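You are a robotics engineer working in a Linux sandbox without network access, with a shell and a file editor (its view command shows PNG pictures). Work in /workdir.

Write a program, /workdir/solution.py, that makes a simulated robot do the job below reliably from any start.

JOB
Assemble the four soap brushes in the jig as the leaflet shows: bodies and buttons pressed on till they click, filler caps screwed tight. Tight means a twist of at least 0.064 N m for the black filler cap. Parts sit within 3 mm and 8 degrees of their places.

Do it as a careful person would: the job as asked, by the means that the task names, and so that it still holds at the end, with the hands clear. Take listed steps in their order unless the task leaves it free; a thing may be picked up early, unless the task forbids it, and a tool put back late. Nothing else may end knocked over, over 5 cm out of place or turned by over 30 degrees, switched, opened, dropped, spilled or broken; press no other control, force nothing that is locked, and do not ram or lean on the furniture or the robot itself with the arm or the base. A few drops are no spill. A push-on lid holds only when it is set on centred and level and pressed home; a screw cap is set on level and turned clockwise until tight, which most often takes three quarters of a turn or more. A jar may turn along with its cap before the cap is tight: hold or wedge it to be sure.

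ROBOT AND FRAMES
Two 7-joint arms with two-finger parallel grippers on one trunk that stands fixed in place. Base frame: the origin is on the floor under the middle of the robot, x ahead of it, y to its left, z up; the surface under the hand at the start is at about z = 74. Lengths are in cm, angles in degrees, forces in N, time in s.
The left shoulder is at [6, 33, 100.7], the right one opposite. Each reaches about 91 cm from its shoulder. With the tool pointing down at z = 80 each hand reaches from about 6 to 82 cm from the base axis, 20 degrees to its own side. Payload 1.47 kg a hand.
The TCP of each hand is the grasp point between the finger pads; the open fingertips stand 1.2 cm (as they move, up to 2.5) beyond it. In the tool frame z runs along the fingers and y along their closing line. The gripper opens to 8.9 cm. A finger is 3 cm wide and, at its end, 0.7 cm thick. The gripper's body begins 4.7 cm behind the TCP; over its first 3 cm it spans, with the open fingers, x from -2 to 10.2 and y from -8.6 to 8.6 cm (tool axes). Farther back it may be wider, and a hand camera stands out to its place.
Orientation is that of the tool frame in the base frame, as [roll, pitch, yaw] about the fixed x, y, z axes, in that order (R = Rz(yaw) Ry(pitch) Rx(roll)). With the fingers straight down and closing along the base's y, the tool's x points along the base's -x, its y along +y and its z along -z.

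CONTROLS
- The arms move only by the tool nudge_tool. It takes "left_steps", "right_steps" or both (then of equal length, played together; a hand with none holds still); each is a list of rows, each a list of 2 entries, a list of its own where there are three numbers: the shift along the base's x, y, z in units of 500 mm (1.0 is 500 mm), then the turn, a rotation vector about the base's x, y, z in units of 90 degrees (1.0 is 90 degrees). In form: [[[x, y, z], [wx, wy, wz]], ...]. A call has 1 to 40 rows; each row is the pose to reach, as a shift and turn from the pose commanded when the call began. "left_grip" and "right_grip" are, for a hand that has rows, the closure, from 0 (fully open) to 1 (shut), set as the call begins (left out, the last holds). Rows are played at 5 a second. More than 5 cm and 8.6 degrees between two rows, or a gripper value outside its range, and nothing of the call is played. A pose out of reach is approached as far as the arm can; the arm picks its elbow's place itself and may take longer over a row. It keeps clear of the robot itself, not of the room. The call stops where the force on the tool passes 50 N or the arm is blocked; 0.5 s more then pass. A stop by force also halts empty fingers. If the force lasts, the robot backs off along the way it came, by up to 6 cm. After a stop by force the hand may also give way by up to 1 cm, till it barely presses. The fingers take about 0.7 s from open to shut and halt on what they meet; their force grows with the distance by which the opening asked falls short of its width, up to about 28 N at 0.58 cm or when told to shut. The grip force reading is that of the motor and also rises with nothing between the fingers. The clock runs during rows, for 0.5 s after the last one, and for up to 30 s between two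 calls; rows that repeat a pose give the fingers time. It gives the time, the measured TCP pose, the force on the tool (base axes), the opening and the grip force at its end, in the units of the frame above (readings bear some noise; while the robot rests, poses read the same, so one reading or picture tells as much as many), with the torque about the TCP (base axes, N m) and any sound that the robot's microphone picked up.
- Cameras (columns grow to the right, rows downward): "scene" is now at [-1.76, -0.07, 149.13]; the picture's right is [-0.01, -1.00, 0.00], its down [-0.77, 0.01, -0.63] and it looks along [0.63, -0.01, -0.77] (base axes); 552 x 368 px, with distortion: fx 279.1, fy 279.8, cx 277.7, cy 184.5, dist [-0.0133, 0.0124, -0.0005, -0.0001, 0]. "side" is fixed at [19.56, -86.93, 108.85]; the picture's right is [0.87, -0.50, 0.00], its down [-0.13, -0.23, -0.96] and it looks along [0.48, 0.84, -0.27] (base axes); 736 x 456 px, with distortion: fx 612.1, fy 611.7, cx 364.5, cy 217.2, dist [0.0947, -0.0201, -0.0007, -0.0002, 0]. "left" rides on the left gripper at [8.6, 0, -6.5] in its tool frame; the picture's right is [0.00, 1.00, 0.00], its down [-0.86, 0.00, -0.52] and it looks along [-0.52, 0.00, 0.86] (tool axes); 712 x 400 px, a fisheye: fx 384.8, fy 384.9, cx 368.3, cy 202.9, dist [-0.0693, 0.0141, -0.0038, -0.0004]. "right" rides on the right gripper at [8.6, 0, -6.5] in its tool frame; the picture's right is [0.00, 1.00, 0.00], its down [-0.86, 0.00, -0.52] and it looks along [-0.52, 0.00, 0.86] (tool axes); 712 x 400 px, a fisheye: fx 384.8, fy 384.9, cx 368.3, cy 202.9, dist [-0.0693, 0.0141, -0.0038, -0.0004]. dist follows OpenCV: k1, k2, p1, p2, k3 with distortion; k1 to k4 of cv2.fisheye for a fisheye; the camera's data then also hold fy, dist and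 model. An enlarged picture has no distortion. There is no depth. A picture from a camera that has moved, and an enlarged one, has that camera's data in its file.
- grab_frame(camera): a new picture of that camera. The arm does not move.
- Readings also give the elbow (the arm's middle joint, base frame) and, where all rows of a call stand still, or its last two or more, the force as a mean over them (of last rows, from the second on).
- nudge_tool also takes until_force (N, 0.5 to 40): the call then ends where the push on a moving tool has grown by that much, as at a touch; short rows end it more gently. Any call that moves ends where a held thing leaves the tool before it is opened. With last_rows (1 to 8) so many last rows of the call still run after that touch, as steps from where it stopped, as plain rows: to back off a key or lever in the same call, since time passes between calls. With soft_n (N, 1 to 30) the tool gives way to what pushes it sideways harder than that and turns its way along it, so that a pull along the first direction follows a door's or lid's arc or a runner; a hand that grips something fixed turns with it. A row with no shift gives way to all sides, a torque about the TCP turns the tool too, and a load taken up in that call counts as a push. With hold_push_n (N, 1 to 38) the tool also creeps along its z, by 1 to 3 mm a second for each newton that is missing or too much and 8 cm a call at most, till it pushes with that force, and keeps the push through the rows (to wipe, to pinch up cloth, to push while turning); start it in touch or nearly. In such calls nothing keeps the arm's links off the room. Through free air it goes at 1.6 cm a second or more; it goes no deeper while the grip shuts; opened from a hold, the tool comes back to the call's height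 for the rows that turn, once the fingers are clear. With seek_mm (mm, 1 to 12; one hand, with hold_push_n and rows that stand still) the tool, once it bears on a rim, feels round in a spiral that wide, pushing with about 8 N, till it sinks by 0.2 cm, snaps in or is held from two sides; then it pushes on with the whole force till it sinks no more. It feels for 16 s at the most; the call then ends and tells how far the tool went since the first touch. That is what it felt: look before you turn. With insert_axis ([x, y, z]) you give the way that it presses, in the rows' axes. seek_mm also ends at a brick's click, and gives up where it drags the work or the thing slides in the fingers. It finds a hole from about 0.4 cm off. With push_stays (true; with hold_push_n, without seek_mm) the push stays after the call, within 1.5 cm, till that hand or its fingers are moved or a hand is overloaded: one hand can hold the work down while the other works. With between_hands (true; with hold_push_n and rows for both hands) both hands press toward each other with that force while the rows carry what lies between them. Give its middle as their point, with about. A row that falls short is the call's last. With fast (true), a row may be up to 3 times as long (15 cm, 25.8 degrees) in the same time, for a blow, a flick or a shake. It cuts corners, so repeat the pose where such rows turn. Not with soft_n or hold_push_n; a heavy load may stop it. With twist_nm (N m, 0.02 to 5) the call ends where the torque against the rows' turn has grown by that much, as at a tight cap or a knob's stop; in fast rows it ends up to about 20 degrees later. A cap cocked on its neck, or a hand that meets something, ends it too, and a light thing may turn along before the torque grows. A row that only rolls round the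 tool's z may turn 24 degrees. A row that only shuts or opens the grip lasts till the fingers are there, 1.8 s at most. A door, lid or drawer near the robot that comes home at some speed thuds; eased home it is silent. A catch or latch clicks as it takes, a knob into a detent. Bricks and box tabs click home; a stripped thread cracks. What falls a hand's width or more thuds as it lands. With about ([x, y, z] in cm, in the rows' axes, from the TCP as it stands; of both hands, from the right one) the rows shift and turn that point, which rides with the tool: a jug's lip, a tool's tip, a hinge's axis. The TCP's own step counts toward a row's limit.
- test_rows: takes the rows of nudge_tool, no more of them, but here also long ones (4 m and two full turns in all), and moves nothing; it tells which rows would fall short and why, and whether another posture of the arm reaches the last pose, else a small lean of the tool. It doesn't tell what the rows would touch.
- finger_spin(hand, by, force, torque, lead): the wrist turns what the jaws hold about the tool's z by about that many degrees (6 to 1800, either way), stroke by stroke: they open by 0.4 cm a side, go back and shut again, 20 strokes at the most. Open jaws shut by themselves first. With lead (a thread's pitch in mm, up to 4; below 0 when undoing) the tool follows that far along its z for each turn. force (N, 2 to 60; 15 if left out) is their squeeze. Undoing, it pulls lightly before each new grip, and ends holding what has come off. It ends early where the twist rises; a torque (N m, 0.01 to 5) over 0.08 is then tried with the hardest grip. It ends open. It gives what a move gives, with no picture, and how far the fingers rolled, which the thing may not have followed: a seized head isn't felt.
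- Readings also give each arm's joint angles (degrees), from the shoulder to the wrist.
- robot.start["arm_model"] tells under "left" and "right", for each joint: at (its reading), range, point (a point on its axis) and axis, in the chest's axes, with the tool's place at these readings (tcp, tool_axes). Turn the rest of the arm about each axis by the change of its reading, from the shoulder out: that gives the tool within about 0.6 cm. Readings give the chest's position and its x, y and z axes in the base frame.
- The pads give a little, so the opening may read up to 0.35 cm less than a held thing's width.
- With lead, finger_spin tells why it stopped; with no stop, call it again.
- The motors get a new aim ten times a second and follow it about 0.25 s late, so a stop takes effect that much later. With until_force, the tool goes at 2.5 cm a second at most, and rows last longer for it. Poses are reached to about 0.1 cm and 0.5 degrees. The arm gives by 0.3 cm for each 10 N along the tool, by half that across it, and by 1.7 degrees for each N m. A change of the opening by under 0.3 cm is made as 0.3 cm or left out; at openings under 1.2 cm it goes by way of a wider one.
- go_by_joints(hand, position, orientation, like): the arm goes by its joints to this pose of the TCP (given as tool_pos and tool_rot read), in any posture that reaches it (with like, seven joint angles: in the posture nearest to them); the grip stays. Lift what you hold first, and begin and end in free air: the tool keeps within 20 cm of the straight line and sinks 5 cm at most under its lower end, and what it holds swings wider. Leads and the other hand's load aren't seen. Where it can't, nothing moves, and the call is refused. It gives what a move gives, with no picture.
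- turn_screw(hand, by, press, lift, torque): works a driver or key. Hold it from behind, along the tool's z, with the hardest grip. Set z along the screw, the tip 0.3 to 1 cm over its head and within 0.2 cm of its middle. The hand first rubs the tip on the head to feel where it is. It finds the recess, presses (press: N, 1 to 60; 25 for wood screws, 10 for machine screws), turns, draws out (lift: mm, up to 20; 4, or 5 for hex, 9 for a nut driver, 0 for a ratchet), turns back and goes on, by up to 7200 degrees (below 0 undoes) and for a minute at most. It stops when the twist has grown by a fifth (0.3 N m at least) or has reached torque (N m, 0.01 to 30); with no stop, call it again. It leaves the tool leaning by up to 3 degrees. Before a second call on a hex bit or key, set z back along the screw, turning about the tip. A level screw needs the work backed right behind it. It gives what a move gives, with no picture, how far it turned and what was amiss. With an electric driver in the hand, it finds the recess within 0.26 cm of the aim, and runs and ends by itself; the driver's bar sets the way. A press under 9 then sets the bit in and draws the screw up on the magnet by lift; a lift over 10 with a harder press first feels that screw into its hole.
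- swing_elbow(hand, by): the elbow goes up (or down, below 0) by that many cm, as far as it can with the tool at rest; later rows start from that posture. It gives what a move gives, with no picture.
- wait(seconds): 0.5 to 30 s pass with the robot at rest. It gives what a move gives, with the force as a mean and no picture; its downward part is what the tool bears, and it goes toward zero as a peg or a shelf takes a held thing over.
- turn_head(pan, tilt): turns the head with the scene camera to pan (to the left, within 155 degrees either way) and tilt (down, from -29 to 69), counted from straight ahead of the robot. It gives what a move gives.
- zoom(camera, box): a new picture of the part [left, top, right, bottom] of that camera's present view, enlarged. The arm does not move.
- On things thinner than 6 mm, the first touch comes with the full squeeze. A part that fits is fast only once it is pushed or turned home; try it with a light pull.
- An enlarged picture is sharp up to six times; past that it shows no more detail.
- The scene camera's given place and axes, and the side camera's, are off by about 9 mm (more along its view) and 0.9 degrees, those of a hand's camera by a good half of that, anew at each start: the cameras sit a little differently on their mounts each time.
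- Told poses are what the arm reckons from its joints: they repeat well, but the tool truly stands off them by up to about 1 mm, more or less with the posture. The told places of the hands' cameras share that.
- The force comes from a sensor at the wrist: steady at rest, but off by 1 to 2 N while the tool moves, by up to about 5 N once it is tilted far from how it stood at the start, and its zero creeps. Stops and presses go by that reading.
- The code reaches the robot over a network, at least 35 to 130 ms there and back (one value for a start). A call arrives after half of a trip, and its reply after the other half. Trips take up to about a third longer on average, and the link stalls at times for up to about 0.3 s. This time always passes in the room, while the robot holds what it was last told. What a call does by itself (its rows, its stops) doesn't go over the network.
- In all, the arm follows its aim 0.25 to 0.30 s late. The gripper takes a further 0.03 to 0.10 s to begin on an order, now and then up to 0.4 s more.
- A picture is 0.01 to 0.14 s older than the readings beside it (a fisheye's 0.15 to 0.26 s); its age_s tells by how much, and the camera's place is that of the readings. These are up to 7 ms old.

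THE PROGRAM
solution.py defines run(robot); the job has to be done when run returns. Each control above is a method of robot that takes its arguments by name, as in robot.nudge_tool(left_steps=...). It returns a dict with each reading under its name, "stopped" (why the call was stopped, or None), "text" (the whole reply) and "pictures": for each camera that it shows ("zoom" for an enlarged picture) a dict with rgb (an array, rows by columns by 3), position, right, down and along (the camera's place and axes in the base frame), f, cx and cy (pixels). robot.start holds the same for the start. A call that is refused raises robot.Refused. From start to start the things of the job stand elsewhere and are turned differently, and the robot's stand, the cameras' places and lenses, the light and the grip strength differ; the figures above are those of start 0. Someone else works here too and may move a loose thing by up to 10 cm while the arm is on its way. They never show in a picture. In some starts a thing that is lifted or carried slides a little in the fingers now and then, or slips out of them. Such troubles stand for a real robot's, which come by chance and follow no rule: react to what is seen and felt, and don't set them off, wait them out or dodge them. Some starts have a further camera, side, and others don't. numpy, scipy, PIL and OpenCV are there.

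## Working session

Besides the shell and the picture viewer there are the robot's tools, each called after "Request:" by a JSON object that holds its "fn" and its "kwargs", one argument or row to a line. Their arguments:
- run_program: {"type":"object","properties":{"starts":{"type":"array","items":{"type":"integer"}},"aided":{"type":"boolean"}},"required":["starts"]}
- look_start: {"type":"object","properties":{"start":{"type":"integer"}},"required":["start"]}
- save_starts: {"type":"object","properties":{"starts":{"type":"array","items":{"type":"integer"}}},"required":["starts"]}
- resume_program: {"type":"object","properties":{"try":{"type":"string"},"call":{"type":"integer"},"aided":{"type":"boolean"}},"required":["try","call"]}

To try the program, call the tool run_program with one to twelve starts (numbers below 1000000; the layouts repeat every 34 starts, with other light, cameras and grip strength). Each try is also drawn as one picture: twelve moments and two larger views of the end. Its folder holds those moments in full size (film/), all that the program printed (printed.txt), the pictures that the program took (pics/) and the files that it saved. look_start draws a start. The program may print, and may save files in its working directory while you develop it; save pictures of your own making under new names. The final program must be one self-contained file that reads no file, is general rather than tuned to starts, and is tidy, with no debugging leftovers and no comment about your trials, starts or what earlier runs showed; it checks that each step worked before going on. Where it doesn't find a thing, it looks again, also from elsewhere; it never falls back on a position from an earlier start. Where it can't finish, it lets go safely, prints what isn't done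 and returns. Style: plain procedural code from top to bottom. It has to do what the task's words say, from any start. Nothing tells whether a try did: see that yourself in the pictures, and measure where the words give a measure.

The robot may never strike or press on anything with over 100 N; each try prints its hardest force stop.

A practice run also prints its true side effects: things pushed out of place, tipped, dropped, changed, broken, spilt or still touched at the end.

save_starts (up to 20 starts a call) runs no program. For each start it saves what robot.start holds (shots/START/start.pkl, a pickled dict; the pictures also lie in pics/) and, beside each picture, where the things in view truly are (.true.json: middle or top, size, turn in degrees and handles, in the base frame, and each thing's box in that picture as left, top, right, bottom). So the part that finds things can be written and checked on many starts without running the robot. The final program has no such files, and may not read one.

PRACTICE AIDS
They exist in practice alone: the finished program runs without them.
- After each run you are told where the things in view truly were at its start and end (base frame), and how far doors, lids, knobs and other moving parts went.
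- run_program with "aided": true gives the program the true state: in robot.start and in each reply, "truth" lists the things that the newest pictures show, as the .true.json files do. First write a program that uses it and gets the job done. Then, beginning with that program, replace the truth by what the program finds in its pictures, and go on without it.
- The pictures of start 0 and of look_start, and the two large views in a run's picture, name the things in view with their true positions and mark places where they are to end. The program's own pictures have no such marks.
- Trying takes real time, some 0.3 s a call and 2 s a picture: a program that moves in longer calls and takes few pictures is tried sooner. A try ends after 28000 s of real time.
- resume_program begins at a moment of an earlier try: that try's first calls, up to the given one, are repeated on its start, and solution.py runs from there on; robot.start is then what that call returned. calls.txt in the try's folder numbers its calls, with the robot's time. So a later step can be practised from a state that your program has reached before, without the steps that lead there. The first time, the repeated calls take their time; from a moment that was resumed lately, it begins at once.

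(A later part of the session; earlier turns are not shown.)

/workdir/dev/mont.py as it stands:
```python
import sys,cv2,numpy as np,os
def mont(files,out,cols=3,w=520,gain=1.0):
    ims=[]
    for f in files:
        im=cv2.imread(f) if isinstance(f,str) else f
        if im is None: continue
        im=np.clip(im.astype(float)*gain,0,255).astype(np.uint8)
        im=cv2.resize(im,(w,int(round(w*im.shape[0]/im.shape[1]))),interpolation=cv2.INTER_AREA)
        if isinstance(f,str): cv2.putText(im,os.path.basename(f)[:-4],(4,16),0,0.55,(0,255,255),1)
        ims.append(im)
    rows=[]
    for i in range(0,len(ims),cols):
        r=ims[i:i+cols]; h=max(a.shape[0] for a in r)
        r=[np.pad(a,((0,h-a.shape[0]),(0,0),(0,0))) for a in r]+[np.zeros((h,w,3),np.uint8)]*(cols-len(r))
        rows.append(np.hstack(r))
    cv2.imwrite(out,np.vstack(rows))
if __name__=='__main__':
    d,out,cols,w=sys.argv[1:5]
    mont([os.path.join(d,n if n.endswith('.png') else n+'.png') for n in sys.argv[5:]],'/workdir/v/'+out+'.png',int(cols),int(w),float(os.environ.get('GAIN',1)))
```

```bash
cd /workdir; GAIN=1.1 python3 dev/mont.py runs/003_start0 a 3 600 cal_l0 cal_l1 cal_l2 cal_l3 cal_l4 jig_all cal_r0 cal_r1 cal_r2 cal_r3 cal_r4 cal_r6
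cat > dev/off.py <<'EOF'
import numpy as np,cv2,pickle
from scipy.spatial.transform import Rotation as Rot
from scipy.optimize import least_squares
def load(p): return pickle.load(open(p,'rb'))
def cam(p,err=None):
    """camera place and axes (columns right, down, along), corrected by err (camera axes)"""
    R=np.array([p['right'],p['down'],p['along']]).T
    U,_,V=np.linalg.svd(R);R=U@V
    c=np.array(p['position'],float)
    if err is not None:
        c=c+R@err[:3]; R=R@Rot.from_rotvec(err[3:],degrees=True).as_matrix()
    return c,R
def proj(p,P,err=None):
    c,R=cam(p,err); q=(np.asarray(P,float)-c)@R
    if p.get('model')=='fisheye':
        r=np.hypot(q[...,0],q[...,1]); th=np.arctan2(r,q[...,2]); k=p['dist']
        s=th*(1+k[0]*th**2+k[1]*th**4+k[2]*th**6+k[3]*th**8)/np.maximum(r,1e-9)
    else: s=1/q[...,2]
    return np.stack([q[...,0]*s*p['f']+p['cx'],q[...,1]*s*p.get('fy',p['f'])+p['cy']],-1)
def ray(p,u,err=None):
    c,R=cam(p,err); u=np.asarray(u,float)
    x=(u[...,0]-p['cx'])/p['f'];y=(u[...,1]-p['cy'])/p.get('fy',p['f'])
    if p.get('model')=='fisheye':
        td=np.hypot(x,y);th=td.copy();k=p['dist']
        for _ in range(20): th=td/(1+k[0]*th**2+k[1]*th**4+k[2]*th**6+k[3]*th**8)
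        s=np.sin(th)/np.maximum(td,1e-9); d=np.stack([x*s,y*s,np.cos(th)],-1)
    else:
        d=np.stack([x,y,np.ones_like(x)],-1); d/=np.linalg.norm(d,axis=-1,keepdims=True)
    return c,d@R.T
def hit(p,u,z,err=None):
    c,d=ray(p,u,err); return c+d*((z-c[2])/d[...,2])[...,None]
def rect(p,x0,x1,y0,y1,z,res,err=None):
    X,Y=np.meshgrid(np.arange(x0,x1,res),np.arange(y0,y1,res),indexing='ij')
    u=proj(p,np.stack([X,Y,np.full_like(X,z)],-1),err).astype(np.float32)
    return cv2.remap(p['rgb'],u[...,0],u[...,1],cv2.INTER_LINEAR)
EOF
cat > dev/cal1.py <<'EOF'
import sys; sys.path.insert(0,'/workdir/dev')
from off import *
D='/workdir/runs/003_start0/'
def labels(p,err=None,z=75.8):
    res=0.03; im=rect(p,55,60.5,-14,14,z,res,err).astype(np.float32)
    out={}
    for i,y in enumerate([-9.9,-3.3,3.3,9.9]):
        j=int((y+14)/res); sub=im[:,j-100:j+100]
        ch=sub/np.maximum(sub.sum(2,keepdims=True),30); bg=np.median(ch.reshape(-1,3),0)
        d=np.linalg.norm(cv2.GaussianBlur(ch-bg,(0,0),1).astype(np.float32),axis=2)*(sub.sum(2)>200)
        m=(d>0.5*np.percentile(d,96)).astype(np.uint8)
        n,lab,st,ce=cv2.connectedComponentsWithStats(m)
        for k in range(1,n):
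            a=st[k,4]*res*res
            if 1.5<a<4 and 2<st[k,2]*res<3.4 and st[k,3]*res<1.6:
                out[i]=proj(p,[55+ce[k][1]*res,-14+(j-100+ce[k][0])*res,z],err); 
    return out
errs={}
for h in 'lr':
    ps=[load(D+f'cal_{h}{k}.pkl') for k in range(7)]+([load(D+'jig_all.pkl')] if h=='l' else [])
    err=None;z=75.8
    for it in range(2):
        obs=[labels(p,err,z) for p in ps]
        print([len(o) for o in obs])
        def res(x):
            r=[]
            for p,o in zip(ps,obs):
                for i,u in o.items():
                    s=(i-1.5)*x[10]; P=np.array([x[6]-s*np.sin(x[9]),x[7]+s*np.cos(x[9]),x[8]])
                    r+=list(proj(p,P,x[:6])-u)
            return np.r_[r,x[:3]/0.5*0.3,x[3:6]/0.5*0.3]
        s=least_squares(res,np.r_[np.zeros(6),58,0,75.8,0,6.6],loss='soft_l1')
        err=s.x[:6];z=s.x[8]
        print(h,np.round(s.x,3),'rms',np.sqrt(np.mean(s.fun[:-6]**2)))
        print(np.round(np.sqrt(np.diag(np.linalg.inv(s.jac.T@s.jac)))*0.5,3))
    print(np.round(s.fun[:-6],1))
    errs[h]=err
pickle.dump(errs,open('/workdir/dev/err0.pkl','wb'))
EOF
python3 dev/cal1.py
```

```text
[4, 4, 4, 4, 4, 4, 4, 4]
l [ 1.9700e-01  4.4300e-01  7.5100e-01 -3.3200e-01  1.5500e-01  1.1430e+00
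  5.7315e+01 -5.8500e-01  7.5905e+01 -1.3000e-02  6.5800e+00] rms 0.8473983126315257
[0.094 0.087 0.089 0.189 0.208 0.17  0.021 0.022 0.052 0.003 0.02 ]
[4, 4, 4, 4, 4, 4, 4, 4]
l [ 1.9900e-01  4.4900e-01  7.5400e-01 -3.1600e-01  1.5200e-01  1.1170e+00
  5.7316e+01 -5.8500e-01  7.5902e+01 -1.3000e-02  6.5790e+00] rms 0.8460862119847539
[0.094 0.087 0.089 0.189 0.209 0.169 0.021 0.021 0.051 0.003 0.02 ]
[ 0.1 -1.9  0.  -1.6 -0.  -1.8 -0.6 -1.2 -1.3  0.1 -1.6  0.4 -1.5  0.6
 -1.   0.7  0.8  1.1  2.   0.8  2.1  0.7  1.5  0.1 -0.3 -0.2 -0.3 -0.3
 -0.  -0.4 -0.  -0.3  0.8  1.3  1.3  0.8  1.6  0.5  1.5  0.3 -0.5 -0.3
 -0.5 -0.3 -0.4 -0.3 -0.3 -0.1 -0.3 -0.2 -0.4 -0.1 -0.2 -0.1 -0.1  0.1
  0.3  0.2  0.3 -0.  -0.2  0.  -0.  -0.3]
[4, 4, 4, 4, 4, 4, 4]
r [ 6.0800e-01 -2.4000e-02 -1.4280e+00 -2.2900e-01 -8.0900e-01 -4.9700e-01
  5.7217e+01 -4.2900e-01  7.6101e+01  1.0000e-03  6.9440e+00] rms 1.5569602655668595
[0.169 0.13  1.13  0.269 0.35  0.409 0.053 0.039 0.051 0.008 0.287]
[4, 4, 4, 4, 4, 4, 4]
r [ 5.9900e-01 -2.9000e-02 -1.5290e+00 -2.4700e-01 -7.9300e-01 -4.9400e-01
  5.7216e+01 -4.3300e-01  7.6102e+01  1.0000e-03  6.9720e+00] rms 1.563107444094211
[0.17  0.131 1.173 0.269 0.349 0.409 0.055 0.04  0.051 0.008 0.298]
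[-0.3 -0.7 -0.5 -0.3 -0.8 -0.4 -0.9 -0.1  3.6  0.3  4.5  0.4  5.5  0.1
  5.4 -0.1 -0.2  0.1 -0.3  0.1 -0.3  0.  -0.5  0.4 -1.1 -0.4 -0.9 -0.5
 -1.  -0.5 -0.7 -0.5  1.9  2.1  2.2  2.1  2.2  1.8  2.4  1.7 -0.1 -0.
 -0.  -0.   0.1 -0.1  0.2 -0.2 -0.6 -0.8 -0.6 -0.5 -0.5 -0.3 -0.4 -0.1]
```

View /workdir/v/a.png

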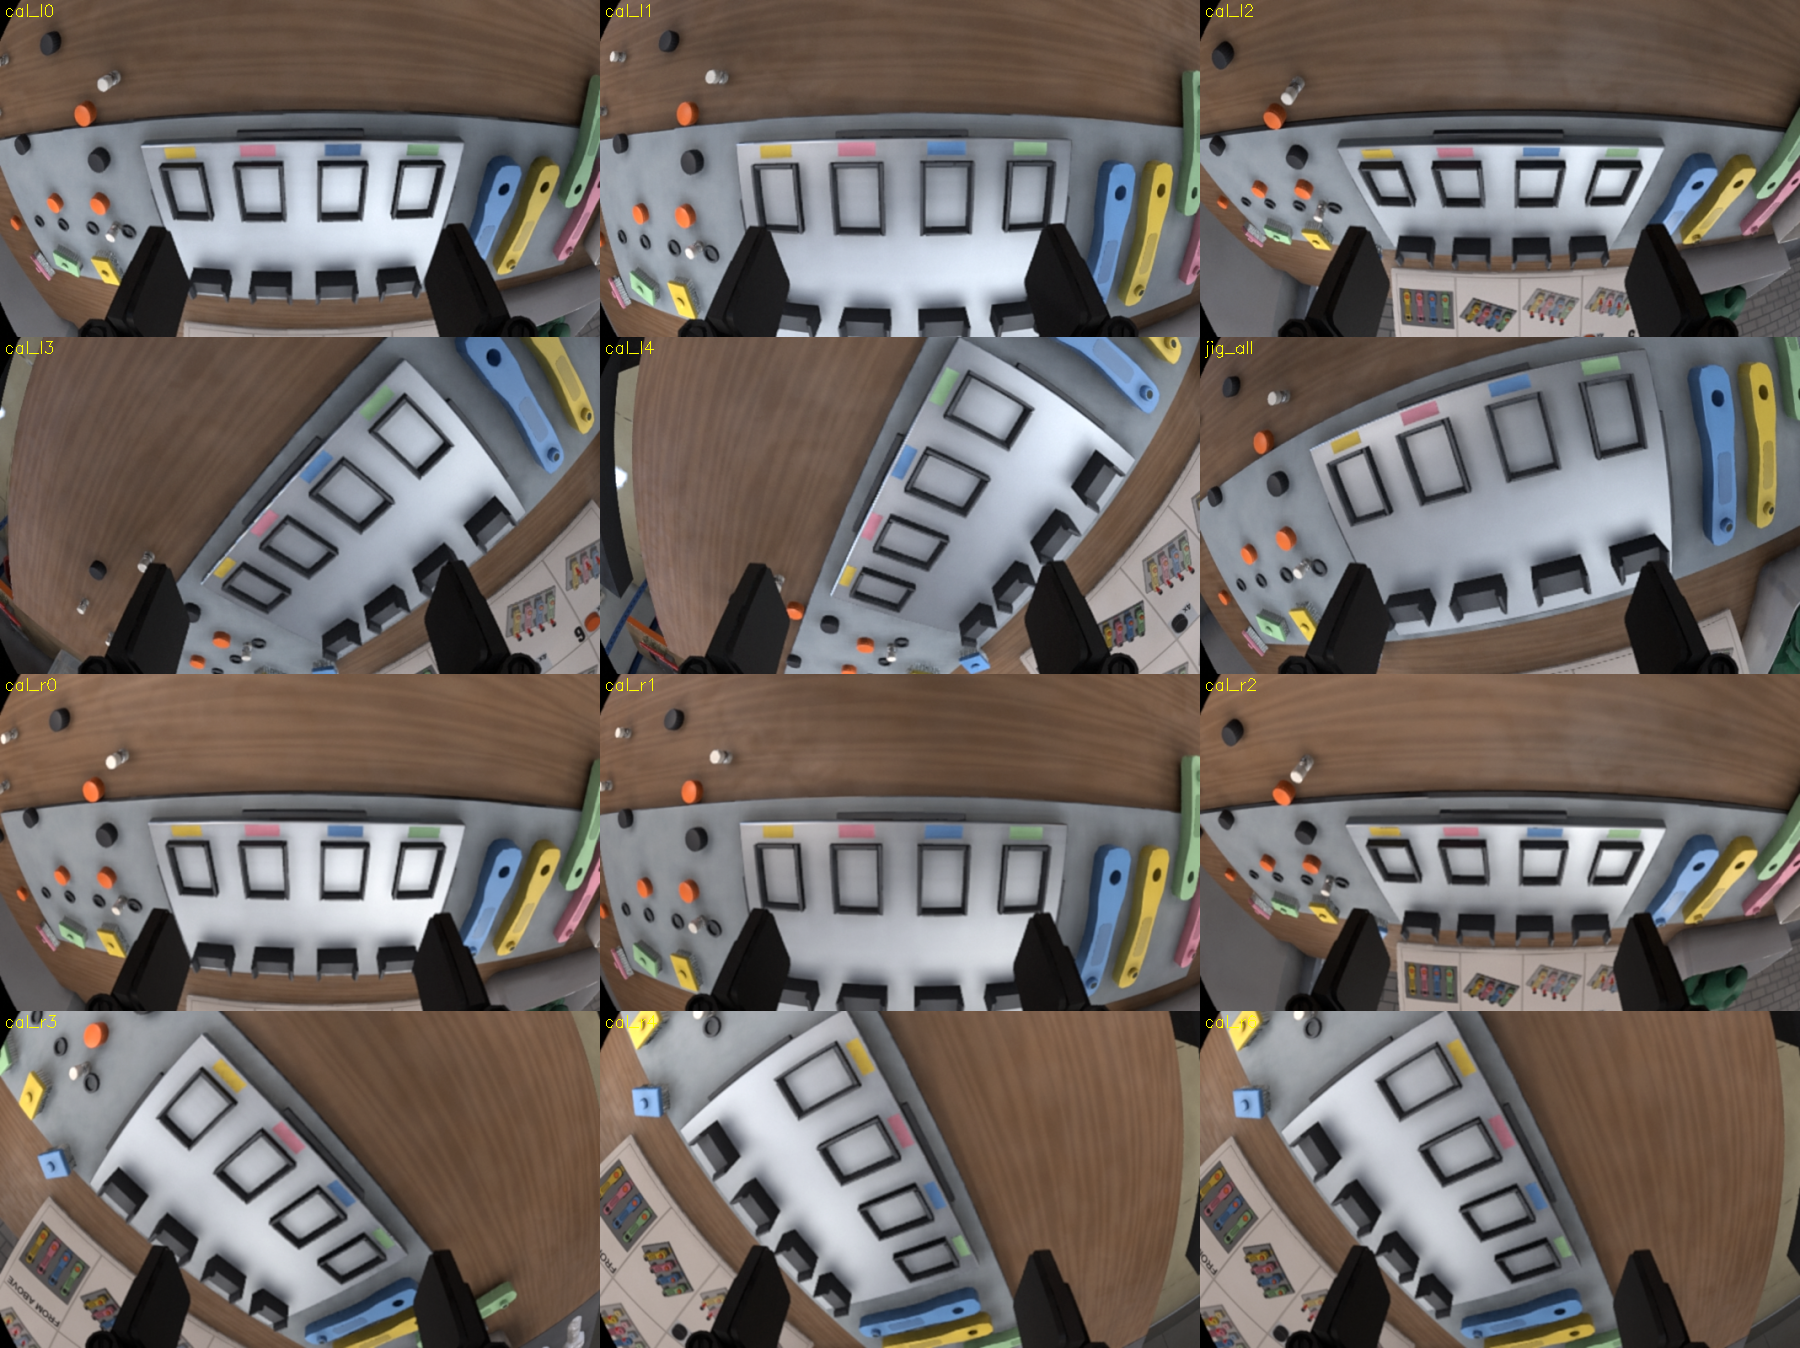

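```bash
cd /workdir; cat > dev/base.py <<'EOF'
import numpy as np, pickle, cv2, time
from scipy.spatial.transform import Rotation as Rot
S={}
SH={'left':np.array([6,33,100.7]),'right':np.array([6,-33,100.7])}
def rot(ax,a): return Rot.from_euler(ax,a,degrees=True).as_matrix()
R0=np.diag([1.,-1,-1])
def ori(a,t=0): return rot('z',a)@rot('y',-t)@R0
def wrap(a): return (a+180)%360-180
def init(robot):
    S['robot']=robot; S['r']=robot.start
def pose(h):
    r=S['r']; return np.array(r[h+'_tool_pos'],float),Rot.from_euler('xyz',r[h+'_tool_rot'],degrees=True).as_matrix()
def brief(h,r):
    ex=[l for l in r['text'].split('\n') if not l.startswith(('left_','right_','chest','head','clock','left joints','right joints'))]
    print(f"t={r.get('clock')} {h} p={r[h+'_tool_pos']} r={r[h+'_tool_rot']} F={r[h+'_contact_force']} T={r[h+'_ft_torque']} w={r[h+'_width']} ff={r[h+'_finger_force']} j={r[h+'_joint angles']} stop={r['stopped']} {ex}")
def split(h,p,R):
    z=R[:,2]; ax=np.cross([0,0,-1.],z); s=np.linalg.norm(ax)
    lean=ax/max(s,1e-9)*np.degrees(np.arctan2(s,-z[2]))
    x=Rot.from_rotvec(-lean,degrees=True).apply(R[:,0])
    d=p-SH[h]; az=np.degrees(np.arctan2(d[1],d[0]))
    return lean,az,wrap(np.degrees(np.arctan2(x[1],x[0]))-az)
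def call(h,name,**kw):
    r=getattr(S['robot'],name)(**kw); S['r']=r; brief(h,r); return r
def go(h,pos=None,R=None,grip=None,step=4.5,hold=0,ease=True,**kw):
    p0,Ra=pose(h)
    pos=p0 if pos is None else np.array(pos,float); R=Ra if R is None else R
    l0,az0,w0=split(h,p0,Ra); l1,az1,w1=split(h,pos,R)
    j7=S['r'][h+'_joint angles'][6]*(1 if h=='left' else -1)
    w0=j7+wrap(w0-j7)
    if abs(wrap(w1-w0))<20: w1=w0+wrap(w1-w0)
    a0,a1=az0+w0,az1+w1
    ang=np.hypot(np.linalg.norm(l1-l0),a1-a0)
    n=int(max(np.linalg.norm(pos-p0)/step,ang/7.5)+1)
    v=np.ones(n)
    if ease and n>1: v=np.r_[0.4,np.ones(n-1),0.55,0.2]
    ts=np.cumsum(v)/v.sum()
    P=[(p0+(pos-p0)*t,Rot.from_rotvec(l0+(l1-l0)*t,degrees=True).as_matrix()@ori(a0+(a1-a0)*t)) for t in ts]
    P+=[P[-1]]*hold
    if grip is not None: kw[h+'_grip']=float(grip)
    pb,Rb=p0,Ra
    m=20 if ang>150 else 40
    for i in range(0,len(P),m):
        rows=[[list((p-pb)/50),list(Rot.from_matrix(Q@Rb.T).as_rotvec(degrees=True)/90)] for p,Q in P[i:i+m]]
        r=call(h,'nudge_tool',**{h+'_steps':rows},**kw)
        if r['stopped']: break
        pb,Rb=P[i:i+m][-1]
    p,Q=pose(h); print('   err',np.round(p-pos,2),np.round(Rot.from_matrix(Q@R.T).as_rotvec(degrees=True),2))
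    return r
def wait(h,s=0.5): return call(h,'wait',seconds=s)
def opening(w): return float(np.clip(1-w/8.88,0,1))
CAMP=np.array([8.6,0,-6.45]); _a=np.radians(31.1)
CAMR=np.array([[0,1,0],[-np.cos(_a),0,-np.sin(_a)],[-np.sin(_a),0,np.cos(_a)]]).T
def fishpix(h,P):
    p,R=pose(h); c=(R@CAMR).T@(np.array(P)-p-R@CAMP)
    th=np.arctan2(np.hypot(c[0],c[1]),c[2]); td=th*(1-0.0693*th**2+0.0141*th**4-0.0038*th**6)
    u=c[:2]/max(np.hypot(c[0],c[1]),1e-9)*td*384.8+[368.3,202.9]
    return u,np.linalg.norm(c)
def keep(name,p,h=None):
    p=dict(p)
    if h in('left','right'): p['tool']=pose(h); p['width']=S['r'][h+'_width']
    cv2.imwrite(name+'.png',p['rgb'][:,:,::-1]); pickle.dump(p,open(name+'.pkl','wb')); return p
def grab(name,h):
    return keep(name,S['robot'].grab_frame(camera=h)['pictures'][h],h)
def zoom(name,h,P,rad):
    u,d=fishpix(h,P); s=384.8*rad/d
    b=[max(0,u[0]-s),max(0,u[1]-s),min(712,u[0]+s),min(400,u[1]+s)]
    r=S['robot'].zoom(camera=h,box=[int(round(x)) for x in b]); p=r['pictures']['zoom']
    return keep(name,p,h)
def view(h,P,yaw,tilt,dist,off=0):
    R=ori(yaw,tilt)
    al=R@CAMR@rot('x',-off)[:,2]
    go(h,np.array(P)-al*dist-R@CAMP,R); wait(h)
EOF
cat > dev/e2.py <<'EOF'
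def run(robot):
    init(robot)
    L=[57.3,-0.5,75.9]
    go('left',[40,30,100]); go('left',[42,30,98],ori(0))
    for i in range(3): wait('left')
    go('right',[42,-35,98],ori(0))
    for i in range(3): wait('right')
    for h,sg in(('left',1),('right',-1)):
        k=0
        for yaw,tilt,d in [(0,0,24),(0,30,22),(0,-15,24),(55,10,26),(-55,10,26),(-110,0,26),(-170,0,24),(-170,-20,22),(-90,25,26),(0,10,32)]:
            view(h,L,sg*yaw,tilt,d); grab('cal_%s%d'%(h[0],k),h); k+=1
        if h=='left':
            for n,P,rad in(('pk',[61,9.3,76.2],4.5),('cr',[72,9.3,77],4),('hd',[61,18.7,77],4),('tl',[72,18.7,77],3.5)):
                for j,(yaw,tilt) in enumerate([(0,31),(-90,0),(0,-10),(70,0)]):
                    if n in('cr','tl') and j==2: tilt=5
                    view(h,P,yaw,tilt,19); zoom(f'{n}{j}',h,P,rad)
            view(h,[66.3,18.7,77],0,31,24); zoom('body',h,[66.3,18.7,77],9)
            go(h,[50,10,105],ori(-90))
            go(h,[60,10,105],ori(-170,-25)); wait(h); grab('back0',h)
            go(h,[60,25,100],ori(-170,-25)); wait(h); grab('back1',h)
            go(h,[55,25,105],ori(-160,0));
        go(h,[42,sg*15,90],ori(0))
        go(h,[42,sg*15,79],ori(0))
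        for w in ([8.88,7,5,4,3.2,2.2,1.2,0] if h=='left' else [3.2,0]):
            go(h,[42,sg*15,77.5],ori(0),grip=opening(w),hold=3)
            go(h,[42,sg*15,74.5],ori(0),until_force=3,step=0.15,ease=False)
            wait(h)
            go(h,[42,sg*15,78.5],ori(0)); 
            if w in(3.2,1.2,0): wait(h); grab(f'fing_{h[0]}{w}',h)
        if h=='left':
            for t in(20,-20,45):
                go(h,[42,sg*15,78.5],ori(0,t),grip=opening(2.2),hold=2)
                go(h,[42,sg*15,74.5],ori(0,t),until_force=3,step=0.15,ease=False)
                wait(h)
                go(h,[42,sg*15,79],ori(0,t))
        go(h,[40,sg*40,100],ori(0),grip=0)
EOF
cat dev/base.py dev/e2.py > solution.py
```

```text
(no output)
```

Request:
{"fn": "run_program", "kwargs": {
  "starts": [0]
}}

```text
start 0: the program ran to its end; ended at 289 s after 199 calls; force stops 0; side effects: none; picture: runs/005_start0/film.png
truly, at the start (base frame, cm): green bristle pad middle [73.7, -34.1, 76.2], turned -24.0 degrees; pump plunger middle [50.6, -16.6, 75.2], turned 159.0 degrees; blue bristle pad middle [78.1, -19.2, 76.2], turned 55.0 degrees; pump plunger middle [45.1, -34.1, 75.2], turned 147.0 degrees; pink bristle pad middle [77.1, -44.0, 75.8], turned -80.0 degrees; pump plunger middle [66.7, -21.4, 76.1], turned -47.0 degrees; yellow bristle pad middle [73.5, -25.8, 76.2], turned -90.0 degrees; pump plunger middle [51.1, -38.7, 75.2], turned 87.0 degrees; green brush body middle [56.2, 31.4, 76.3], turned 92.0 degrees; orange button middle [53.5, -21.0, 74.6], turned -102.0 degrees; black filler cap middle [58.0, -20.0, 75.6], turned -90.0 degrees; blue brush body middle [66.3, 18.7, 76.3], turned -90.0 degrees; orange button middle [63.7, -30.6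, 75.5], turned -78.0 degrees; black filler cap middle [45.6, -24.2, 74.7], turned -16.0 degrees; pink brush body middle [66.3, 36.7, 76.3], turned -90.0 degrees; orange button middle [63.4, -22.3, 75.5], turned 5.0 degrees
truly, at the end (base frame, cm): green bristle pad middle [73.7, -34.1, 76.2], turned -24.0 degrees; pump plunger middle [50.6, -16.6, 75.2], turned 159.0 degrees; blue bristle pad middle [78.1, -19.2, 76.2], turned 55.0 degrees; pump plunger middle [45.1, -34.1, 75.2], turned 147.0 degrees; pink bristle pad middle [77.1, -44.0, 75.8], turned -80.0 degrees; pump plunger middle [66.7, -21.4, 76.1], turned -47.0 degrees; yellow bristle pad middle [73.5, -25.8, 76.2], turned -90.0 degrees; pump plunger middle [51.1, -38.7, 75.2], turned 87.0 degrees; green brush body middle [56.2, 31.4, 76.3], turned 92.0 degrees; orange button middle [53.5, -21.0, 74.6], turned -102.0 degrees; black filler cap middle [58.0, -20.0, 75.6], turned -90.0 degrees; blue brush body middle [66.3, 18.7, 76.3], turned -90.0 degrees; orange button middle [63.7, -30.6, 75.5], turned -78.0 degrees; black filler cap middle [45.6, -24.2, 74.7], turned -16.0 degrees; pink brush body middle [66.3, 36.7, 76.3], turned -90.0 degrees; orange button middle [63.4, -22.3, 75.5], turned 5.0 degrees
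=0.0 j=[33.0, 10.9, -6.1, 142.9, 2.9, 26.5, 24.3] stop=stopped in row 10 (right hand): the force on the tool changed by as much as was asked; the commanded pose now lies on the row's line, as far along as the tool got ["stopped in row 10 (right hand): the force on the tool changed by as much as was asked; the commanded pose now lies on the row's line, as far along as the tool got"]
   err [-0.01  0.01  2.01] [ 0.   0.3 -0. ]
t=277.5 right p=[42.0, -14.99, 76.51] r=[-179.9, 0.3, 0.0] F=[0.2, 0.4, 0.9] T=[-0.06, 0.03, 0.0] w=3.21 ff=0.1 j=[32.9, 10.9, -6.1, 142.9, 3.0, 26.5, 24.3] stop=None []
t=278.2 right p=[41.96, -15.05, 78.48] r=[-179.9, -0.2, 0.0] F=[0.2, 0.3, 0.4] T=[-0.04, 0.02, 0.0] w=3.21 ff=0.1 j=[33.2, 7.3, -6.5, 143.3, 1.6, 29.3, 25.4] stop=None []
   err [-0.04 -0.05 -0.02] [ 0.1 -0.2  0. ]
t=279.3 right p=[41.98, -15.01, 78.47] r=[-179.9, -0.2, 0.0] F=[0.1, 0.4, 0.6] T=[-0.06, 0.02, 0.0] w=3.21 ff=0.0 j=[33.2, 7.3, -6.5, 143.2, 1.6, 29.3, 25.4] stop=None []
t=280.7 right p=[42.05, -15.0, 77.52] r=[-179.9, -0.2, 0.0] F=[0.6, 0.0, 0.5] T=[0.0, 0.08, 0.01] w=0.0 ff=23.0 j=[33.1, 9.0, -6.3, 143.2, 2.0, 27.7, 25.1] stop=None []
   err [0.05 0.   0.02] [ 0.1 -0.2  0. ]
t=283.1 right p=[42.0, -14.99, 76.46] r=[-180.0, -0.2, 0.0] F=[0.1, 0.1, 1.2] T=[-0.05, 0.06, 0.01] w=0.0 ff=22.5 j=[33.0, 10.8, -6.1, 143.3, 2.5, 25.8, 24.7] stop=stopped in row 9 (right hand): the force on the tool changed by as much as was asked; the commanded pose now lies on the row's line, as far along as the tool got ["stopped in row 9 (right hand): the force on the tool changed by as much as was asked; the commanded pose now lies on the row's line, as far along as the tool got"]
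   err [0.   0.01 1.96] [ 0.  -0.2  0. ]
t=284.1 right p=[42.01, -14.99, 76.46] r=[-179.9, -0.2, 0.0] F=[0.3, 0.2, 0.8] T=[-0.04, 0.07, 0.0] w=0.0 ff=22.7 j=[33.0, 10.8, -6.1, 143.3, 2.5, 25.8, 24.7] stop=None []
t=284.9 right p=[42.01, -15.02, 78.52] r=[179.6, 0.3, 0.0] F=[0.0, 0.3, 0.4] T=[-0.05, 0.0, 0.0] w=0.0 ff=22.9 j=[33.2, 7.6, -6.4, 142.6, 1.1, 30.4, 25.8] stop=None []
   err [ 0.01 -0.02  0.02] [-0.4  0.3  0. ]
t=285.9 right p=[42.02, -15.0, 78.52] r=[179.5, 0.3, 0.0] F=[0.3, 0.3, 0.6] T=[-0.05, 0.05, 0.0] w=0.0 ff=22.9 j=[33.2, 7.6, -6.4, 142.5, 1.2, 30.5, 25.8] stop=None []
t=288.6 right p=[40.01, -40.06, 99.96] r=[-179.7, -0.2, 0.0] F=[0.5, -0.1, 0.7] T=[0.01, 0.06, 0.0] w=8.88 ff=0.0 j=[14.8, -27.5, -22.7, 135.6, -10.6, 70.3, -2.0] stop=None []
   err [ 0.01 -0.06 -0.04] [ 0.3 -0.2  0. ]
```

```bash
cd /workdir; ls runs; sed -e 's/ T=\[[^]]*\]//' runs/004*/printed.txt | cut -c1-250 | head -75
```

```text
002_start0
003_start0
005_start0sed: can't read runs/004*/printed.txt: No such file or directory
```

```bash
cd /workdir; sed -e 's/ T=\[[^]]*\]//; s/ F=\[[^]]*\]//; s/ w=.* j=/ j=/; s/stop=None \[\]//' runs/005*/printed.txt | cut -c1-230 | head -50; echo; grep -n "short" runs/005*/printed.txt | sed -e 's/ F=.* j=/ j=/' | cut -c1-300; grep -A2 "changed by" runs/005*/printed.txt | grep "stop=None" | sed -e 's/ j=.*//'
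sed -i 's/003_start0/005_start0/; s/for k in range(7)\]+.*/for k in range(10)]/' dev/cal1.py; python3 dev/cal1.py
```

```text
t=2.4 left p=[39.97, 30.05, 100.01] r=[-179.9, 0.0, -180.0] j=[27.2, -28.0, -18.9, 136.4, -9.2, 70.5, -166.5] 
   err [-0.03  0.05  0.01] [-0.1 -0.  -0. ]
t=7.0 left p=[41.58, 30.0, 98.44] r=[179.7, -0.1, -41.0] j=[3.3, -22.5, 1.2, 136.1, 0.8, 66.4, -36.9] 
t=8.9 left p=[42.04, 29.92, 97.98] r=[179.9, 0.1, 0.0] j=[-3.1, -21.5, 7.1, 135.9, 3.0, 65.6, 2.3] 
   err [ 0.04 -0.08 -0.02] [-0.1  0.1  0. ]
t=10.0 left p=[42.04, 29.93, 97.99] r=[179.8, 0.1, 0.0] j=[-3.1, -21.5, 7.1, 135.9, 3.0, 65.6, 2.2] 
t=11.0 left p=[42.04, 29.93, 97.99] r=[179.9, 0.1, 0.0] j=[-3.1, -21.5, 7.1, 135.9, 3.0, 65.6, 2.2] 
t=12.0 left p=[42.04, 29.93, 97.99] r=[179.9, 0.1, 0.0] j=[-3.1, -21.5, 7.1, 135.9, 3.0, 65.6, 2.2] 
t=16.6 right p=[41.98, -34.02, 99.39] r=[-179.9, 0.0, 41.1] j=[29.4, -25.2, -26.9, 134.0, -11.8, 69.1, -32.2] 
t=18.6 right p=[41.99, -35.03, 98.04] r=[180.0, 0.0, 0.0] j=[22.3, -23.6, -22.7, 135.9, -9.6, 66.3, 5.3] 
   err [-0.01 -0.03  0.04] [-0.  0.  0.]
t=19.6 right p=[41.99, -35.03, 98.04] r=[180.0, 0.0, 0.1] j=[22.3, -23.6, -22.7, 136.0, -9.7, 66.3, 5.2] 
t=20.7 right p=[41.99, -35.03, 98.04] r=[180.0, 0.0, 0.1] j=[22.3, -23.6, -22.7, 136.0, -9.7, 66.3, 5.2] 
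t=21.7 right p=[41.99, -35.03, 98.04] r=[180.0, 0.0, 0.1] j=[22.3, -23.6, -22.7, 136.0, -9.7, 66.3, 5.2] 
t=24.5 left p=[61.07, -0.45, 89.97] r=[-180.0, 0.0, 0.0] j=[18.9, 39.4, 18.3, 74.1, -12.4, 68.4, 37.9] 
   err [-0.03  0.05 -0.03] [0. 0. 0.]
t=25.5 left p=[61.05, -0.47, 90.02] r=[180.0, -0.1, 0.0] j=[18.9, 39.3, 18.3, 74.1, -12.4, 68.4, 37.9] 
t=27.3 left p=[53.58, -0.5, 87.97] r=[179.9, -29.8, 0.0] j=[31.5, 16.0, 6.8, 119.6, -46.1, 27.6, 76.0] 
   err [ 0.08  0.   -0.04] [-0.09  0.2  -0.05]
t=28.4 left p=[53.53, -0.55, 87.99] r=[179.9, -29.8, 0.0] j=[31.5, 16.0, 6.9, 119.5, -45.9, 27.7, 75.9] 
t=30.7 left p=[63.64, -0.47, 88.43] r=[-179.7, 10.7, 0.1] j=[23.3, 63.0, 16.4, 33.2, -9.2, 94.1, 32.3] stop=None ['left hand out of reach, approached as far as the arm can: row 7 (row 7: the arm is stretched; short by 0.6 cm and 3
   err [-0.98  0.03 -0.11] [ 0.3  -4.3   0.03]
t=31.7 left p=[63.58, -0.45, 88.48] r=[-179.7, 10.7, 0.2] j=[23.2, 62.5, 16.5, 34.1, -9.2, 93.8, 32.4] 
t=34.4 left p=[58.47, 1.18, 92.28] r=[179.8, -9.9, 55.0] j=[31.4, 29.9, 4.2, 84.0, -13.0, 66.5, 95.3] 
   err [ 0.02  0.03 -0.03] [-0.19 -0.1  -0.03]
t=35.4 left p=[58.49, 1.17, 92.29] r=[179.8, -9.8, 54.9] j=[31.4, 30.0, 4.2, 83.9, -13.0, 66.5, 95.2] 
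t=39.4 left p=[58.45, -2.25, 92.37] r=[-179.9, -9.9, -55.4] j=[9.5, 29.5, 29.1, 90.9, -12.9, 53.9, -14.4] 
   err [-0.   -0.1   0.06] [ 0.14 -0.02 -0.38]
t=40.5 left p=[58.46, -2.22, 92.35] r=[-179.9, -9.9, -55.3] j=[9.5, 29.5, 29.0, 90.9, -12.9, 53.9, -14.4] 
t=43.1 left p=[55.65, -5.01, 91.68] r=[-180.0, -0.3, -109.7] j=[12.0, 37.9, 36.1, 79.1, -22.3, 70.1, -59.8] 
   err [ 0.    0.03 -0.03] [-0.28  0.1   0.3 ]
t=44.1 left p=[55.65, -5.0, 91.67] r=[179.9, -0.3, -109.7] j=[12.0, 37.9, 36.1, 79.2, -22.3, 70.1, -59.9] 
t=47.0 left p=[53.56, -1.15, 90.08] r=[-179.7, 0.2, -170.0] j=[-3.4, 34.9, 49.7, 93.3, -28.7, 65.0, -116.5] 
   err [-0.    0.01  0.08] [-0.26 -0.25 -0.  ]
t=48.0 left p=[53.57, -1.15, 90.08] r=[-179.7, 0.2, -169.9] j=[-3.3, 34.9, 49.6, 93.3, -28.7, 65.1, -116.4] 
t=49.6 left p=[50.55, -1.65, 86.56] r=[179.7, 19.8, -170.5] j=[2.3, 24.2, 43.7, 113.7, -47.6, 45.7, -95.4] 
   err [-0.02  0.04 -0.04] [ 0.24  0.24 -0.4 ]
t=50.7 left p=[50.56, -1.66, 86.57] r=[179.7, 19.7, -170.5] j=[2.2, 24.3, 43.7, 113.6, -47.5, 45.7, -95.5] 
t=54.1 left p=[57.28, 1.82, 92.3] r=[180.0, -24.8, -89.8] j=[-17.2, 28.2, 48.6, 103.8, 2.0, 45.4, -65.3] 
   err [-0.02  0.01  0.03] [0.2 0.  0.2]
t=55.1 left p=[57.28, 1.81, 92.29] r=[180.0, -24.8, -89.9] j=[-17.2, 28.2, 48.6, 103.8, 1.9, 45.4, -65.4] 
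t=58.8 left p=[61.52, -0.51, 97.85] r=[-180.0, -9.8, 0.1] j=[19.4, 30.1, 18.5, 77.9, -16.2, 66.0, 40.7] 
   err [ 0.05 -0.01 -0.06] [-0.   0.2  0.1]
t=59.8 left p=[61.5, -0.51, 97.89] r=[-180.0, -9.9, 0.0] j=[19.3, 30.0, 18.6, 78.0, -16.2, 65.9, 40.6] 
t=61.7 left p=[57.0, 9.3, 85.23] r=[179.8, -31.1, 0.2] j=[22.8, 15.4, 1.4, 126.7, -54.7, 15.3, 74.7] 
   err [ 0.02  0.   -0.01] [-0.17 -0.1   0.1 ]
t=62.8 left p=[56.98, 9.27, 85.19] r=[179.8, -31.1, 0.2] j=[22.8, 15.4, 1.4, 126.6, -54.6, 15.4, 74.7] 
t=66.4 left p=[61.01, 8.06, 86.09] r=[179.9, -0.1, -89.8] j=[-2.9, 36.7, 35.0, 90.5, -23.1, 60.2, -51.5] 
   err [ 0.01 -0.03  0.07] [-0.1  0.1  0.2]
t=67.5 left p=[61.0, 8.1, 86.04] r=[179.9, -0.1, -89.8] j=[-2.9, 36.7, 34.9, 90.5, -23.1, 60.1, -51.5] 

21:t=30.7 left p=[63.64, -0.47, 88.43] r=[-179.7, 10.7, 0.1] j=[23.3, 63.0, 16.4, 33.2, -9.2, 94.1, 32.3] stop=None ['left hand out of reach, approached as far as the arm can: row 7 (row 7: the arm is stretched; short by 0.6 cm and 3.0 degrees)']
199:t=239.8 right p=[63.81, -0.5, 88.49] r=[-180.0, 11.1, 0.0] j=[29.3, 60.6, -5.4, 36.4, 9.6, 93.1, 25.9] stop=None ['right hand out of reach, approached as far as the arm can: row 7 (row 7: the arm is stretched; short by 0.5 cm and 2.0 degrees)']
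t=161.0 left p=[42.07, 15.06, 75.24] r=[179.8, 0.2, 0.0] F=[-0.3, 0.5, 0.1] T=[-0.04, -0.05, 0.02] w=8.88 ff=0.1
t=167.4 left p=[42.06, 14.97, 75.89] r=[-179.8, 0.2, 0.0] F=[-0.4, 0.7, 0.9] T=[-0.07, -0.05, 0.01] w=6.99 ff=0.1
t=173.2 left p=[42.1, 15.0, 76.27] r=[-180.0, 0.1, 0.2] F=[-0.6, 0.3, 0.3] T=[-0.04, -0.07, 0.0] w=5.0 ff=0.1
t=178.7 left p=[42.03, 14.92, 76.45] r=[-180.0, -0.1, 0.2] F=[-0.1, 0.0, 0.1] T=[-0.01, -0.01, 0.01] w=4.0 ff=0.0
t=184.2 left p=[42.09, 15.0, 76.5] r=[-180.0, 0.0, 0.2] F=[-0.3, -0.2, -0.2] T=[0.03, -0.03, 0.0] w=3.21 ff=0.0
t=190.8 left p=[41.99, 14.93, 76.53] r=[-180.0, 0.0, -0.3] F=[-0.4, -0.3, -0.1] T=[0.03, -0.04, 0.0] w=2.19 ff=0.0
t=196.3 left p=[42.07, 15.01, 76.53] r=[-180.0, 0.1, 0.2] F=[-0.4, -0.1, -0.2] T=[0.0, -0.04, 0.02] w=1.19 ff=0.0
t=203.0 left p=[42.03, 15.05, 76.44] r=[-179.9, -0.3, 0.1] F=[-0.1, 0.0, 0.2] T=[-0.01, 0.0, 0.0] w=0.0 ff=22.5
t=210.9 left p=[41.99, 14.96, 76.9] r=[-179.9, -20.2, -0.1] F=[-0.4, -0.2, 0.0] T=[0.04, -0.03, 0.01] w=2.19 ff=0.1
t=218.4 left p=[42.07, 14.95, 76.89] r=[179.9, 19.9, 0.1] F=[-0.2, 0.1, 0.4] T=[-0.01, -0.02, 0.02] w=2.19 ff=0.1
t=226.8 left p=[42.05, 15.0, 76.85] r=[-179.8, -45.0, 0.0] F=[-0.7, -0.7, 0.2] T=[0.08, -0.05, 0.09] w=2.19 ff=0.1
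t=277.5 right p=[42.0, -14.99, 76.51] r=[-179.9, 0.3, 0.0] F=[0.2, 0.4, 0.9] T=[-0.06, 0.03, 0.0] w=3.21 ff=0.1
t=284.1 right p=[42.01, -14.99, 76.46] r=[-179.9, -0.2, 0.0] F=[0.3, 0.2, 0.8] T=[-0.04, 0.07, 0.0] w=0.0 ff=22.7
[4, 4, 3, 4, 4, 4, 4, 4, 4, 4]
l [ 1.6900e-01  3.7800e-01  2.3000e-01 -5.7200e-01  2.9100e-01  4.3300e-01
  5.7311e+01 -5.7100e-01  7.6109e+01  2.0000e-03  6.6680e+00] rms 0.41929580633087016
[0.055 0.047 0.207 0.102 0.126 0.243 0.007 0.007 0.028 0.005 0.056]
[4, 4, 3, 4, 4, 4, 4, 4, 4, 4]
l [ 1.6100e-01  3.8900e-01  2.6000e-01 -5.4600e-01  3.0800e-01  4.2700e-01
  5.7309e+01 -5.7200e-01  7.6114e+01  2.0000e-03  6.6590e+00] rms 0.4106926011294098
[0.055 0.047 0.207 0.102 0.126 0.243 0.007 0.007 0.028 0.005 0.056]
[-0.1  0.1 -0.   0.2  0.3 -0.  -0.1  0.1 -0.5  0.1 -0.1  0.1  0.4 -0.2
  0.  -0.1  0.3 -1.4  0.3 -1.8 -0.2 -2.1 -0.4 -0.1 -0.4  0.2 -0.2  0.4
 -0.4  0.3 -0.1  0.1  0.2  0.1  0.   0.2  0.2  0.1 -0.   0.1  0.1  0.3
  0.2  0.3  0.2  0.2 -0.  -0.3  0.2 -0.1  0.  -0.1  0.1  0.2 -0.3  0.1
 -0.2  0.3  0.1  0.6  0.1  0.7  0.1 -0.   0.2 -0.3  0.1 -0.2  0.  -0.3
 -0.1  0.1  0.2 -0.1 -0.1  0.1 -0.1 -0.1]
[4, 4, 3, 4, 4, 4, 4, 4, 4, 4]
r [ 5.2100e-01 -7.8000e-02 -3.3000e-02 -1.7400e-01 -6.6000e-01 -4.2400e-01
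  5.7251e+01 -4.1400e-01  7.6181e+01  1.0000e-03  6.5830e+00] rms 0.37914068590876754
[0.057 0.049 0.217 0.106 0.127 0.245 0.008 0.007 0.029 0.005 0.058]
[4, 4, 3, 4, 4, 4, 4, 4, 4, 4]
r [ 5.2200e-01 -7.4000e-02 -4.5000e-02 -1.7000e-01 -6.5900e-01 -4.1400e-01
  5.7251e+01 -4.1300e-01  7.6183e+01  1.0000e-03  6.5850e+00] rms 0.38112764110613084
[0.057 0.049 0.217 0.105 0.128 0.245 0.008 0.007 0.029 0.005 0.058]
[-0.1  0.1  0.  -0.2  0.1 -0.2  0.1 -0.3  0.1  0.3  0.3  0.2  0.3  0.
 -0.1  0.1  0.8 -1.3 -0.2 -1.4 -0.6 -1.6  0.4 -0.   0.4  0.1  0.   0.3
  0.1  0.2 -0.2 -0.1 -0.   0.   0.2  0.1 -0.1 -0.1 -0.1  0.  -0.1 -0.
 -0.4  0.4 -0.3  0.1  0.4  0.1  0.5  0.   0.3 -0.   0.1  0.  -0.1  0.4
 -0.2  0.5  0.   0.4 -0.3  0.4 -0.1 -0.1 -0.3 -0.3 -0.5 -0.5 -0.1 -0.2
 -0.3  0.4 -0.1  0.3 -0.   0.1  0.2  0.1]
```

```bash
cd /workdir; GAIN=1.2 python3 dev/mont.py runs/005_start0 a 4 400 pk0 pk1 pk2 pk3 cr0 cr1 cr2 cr3 hd0 hd1 hd2 hd3 tl0 tl1 tl2 tl3
GAIN=1.3 python3 dev/mont.py runs/005_start0 b 3 560 back0 back1 fing_l3.2 fing_l1.2 fing_l0 fing_r0
```

```text
(no output)
```

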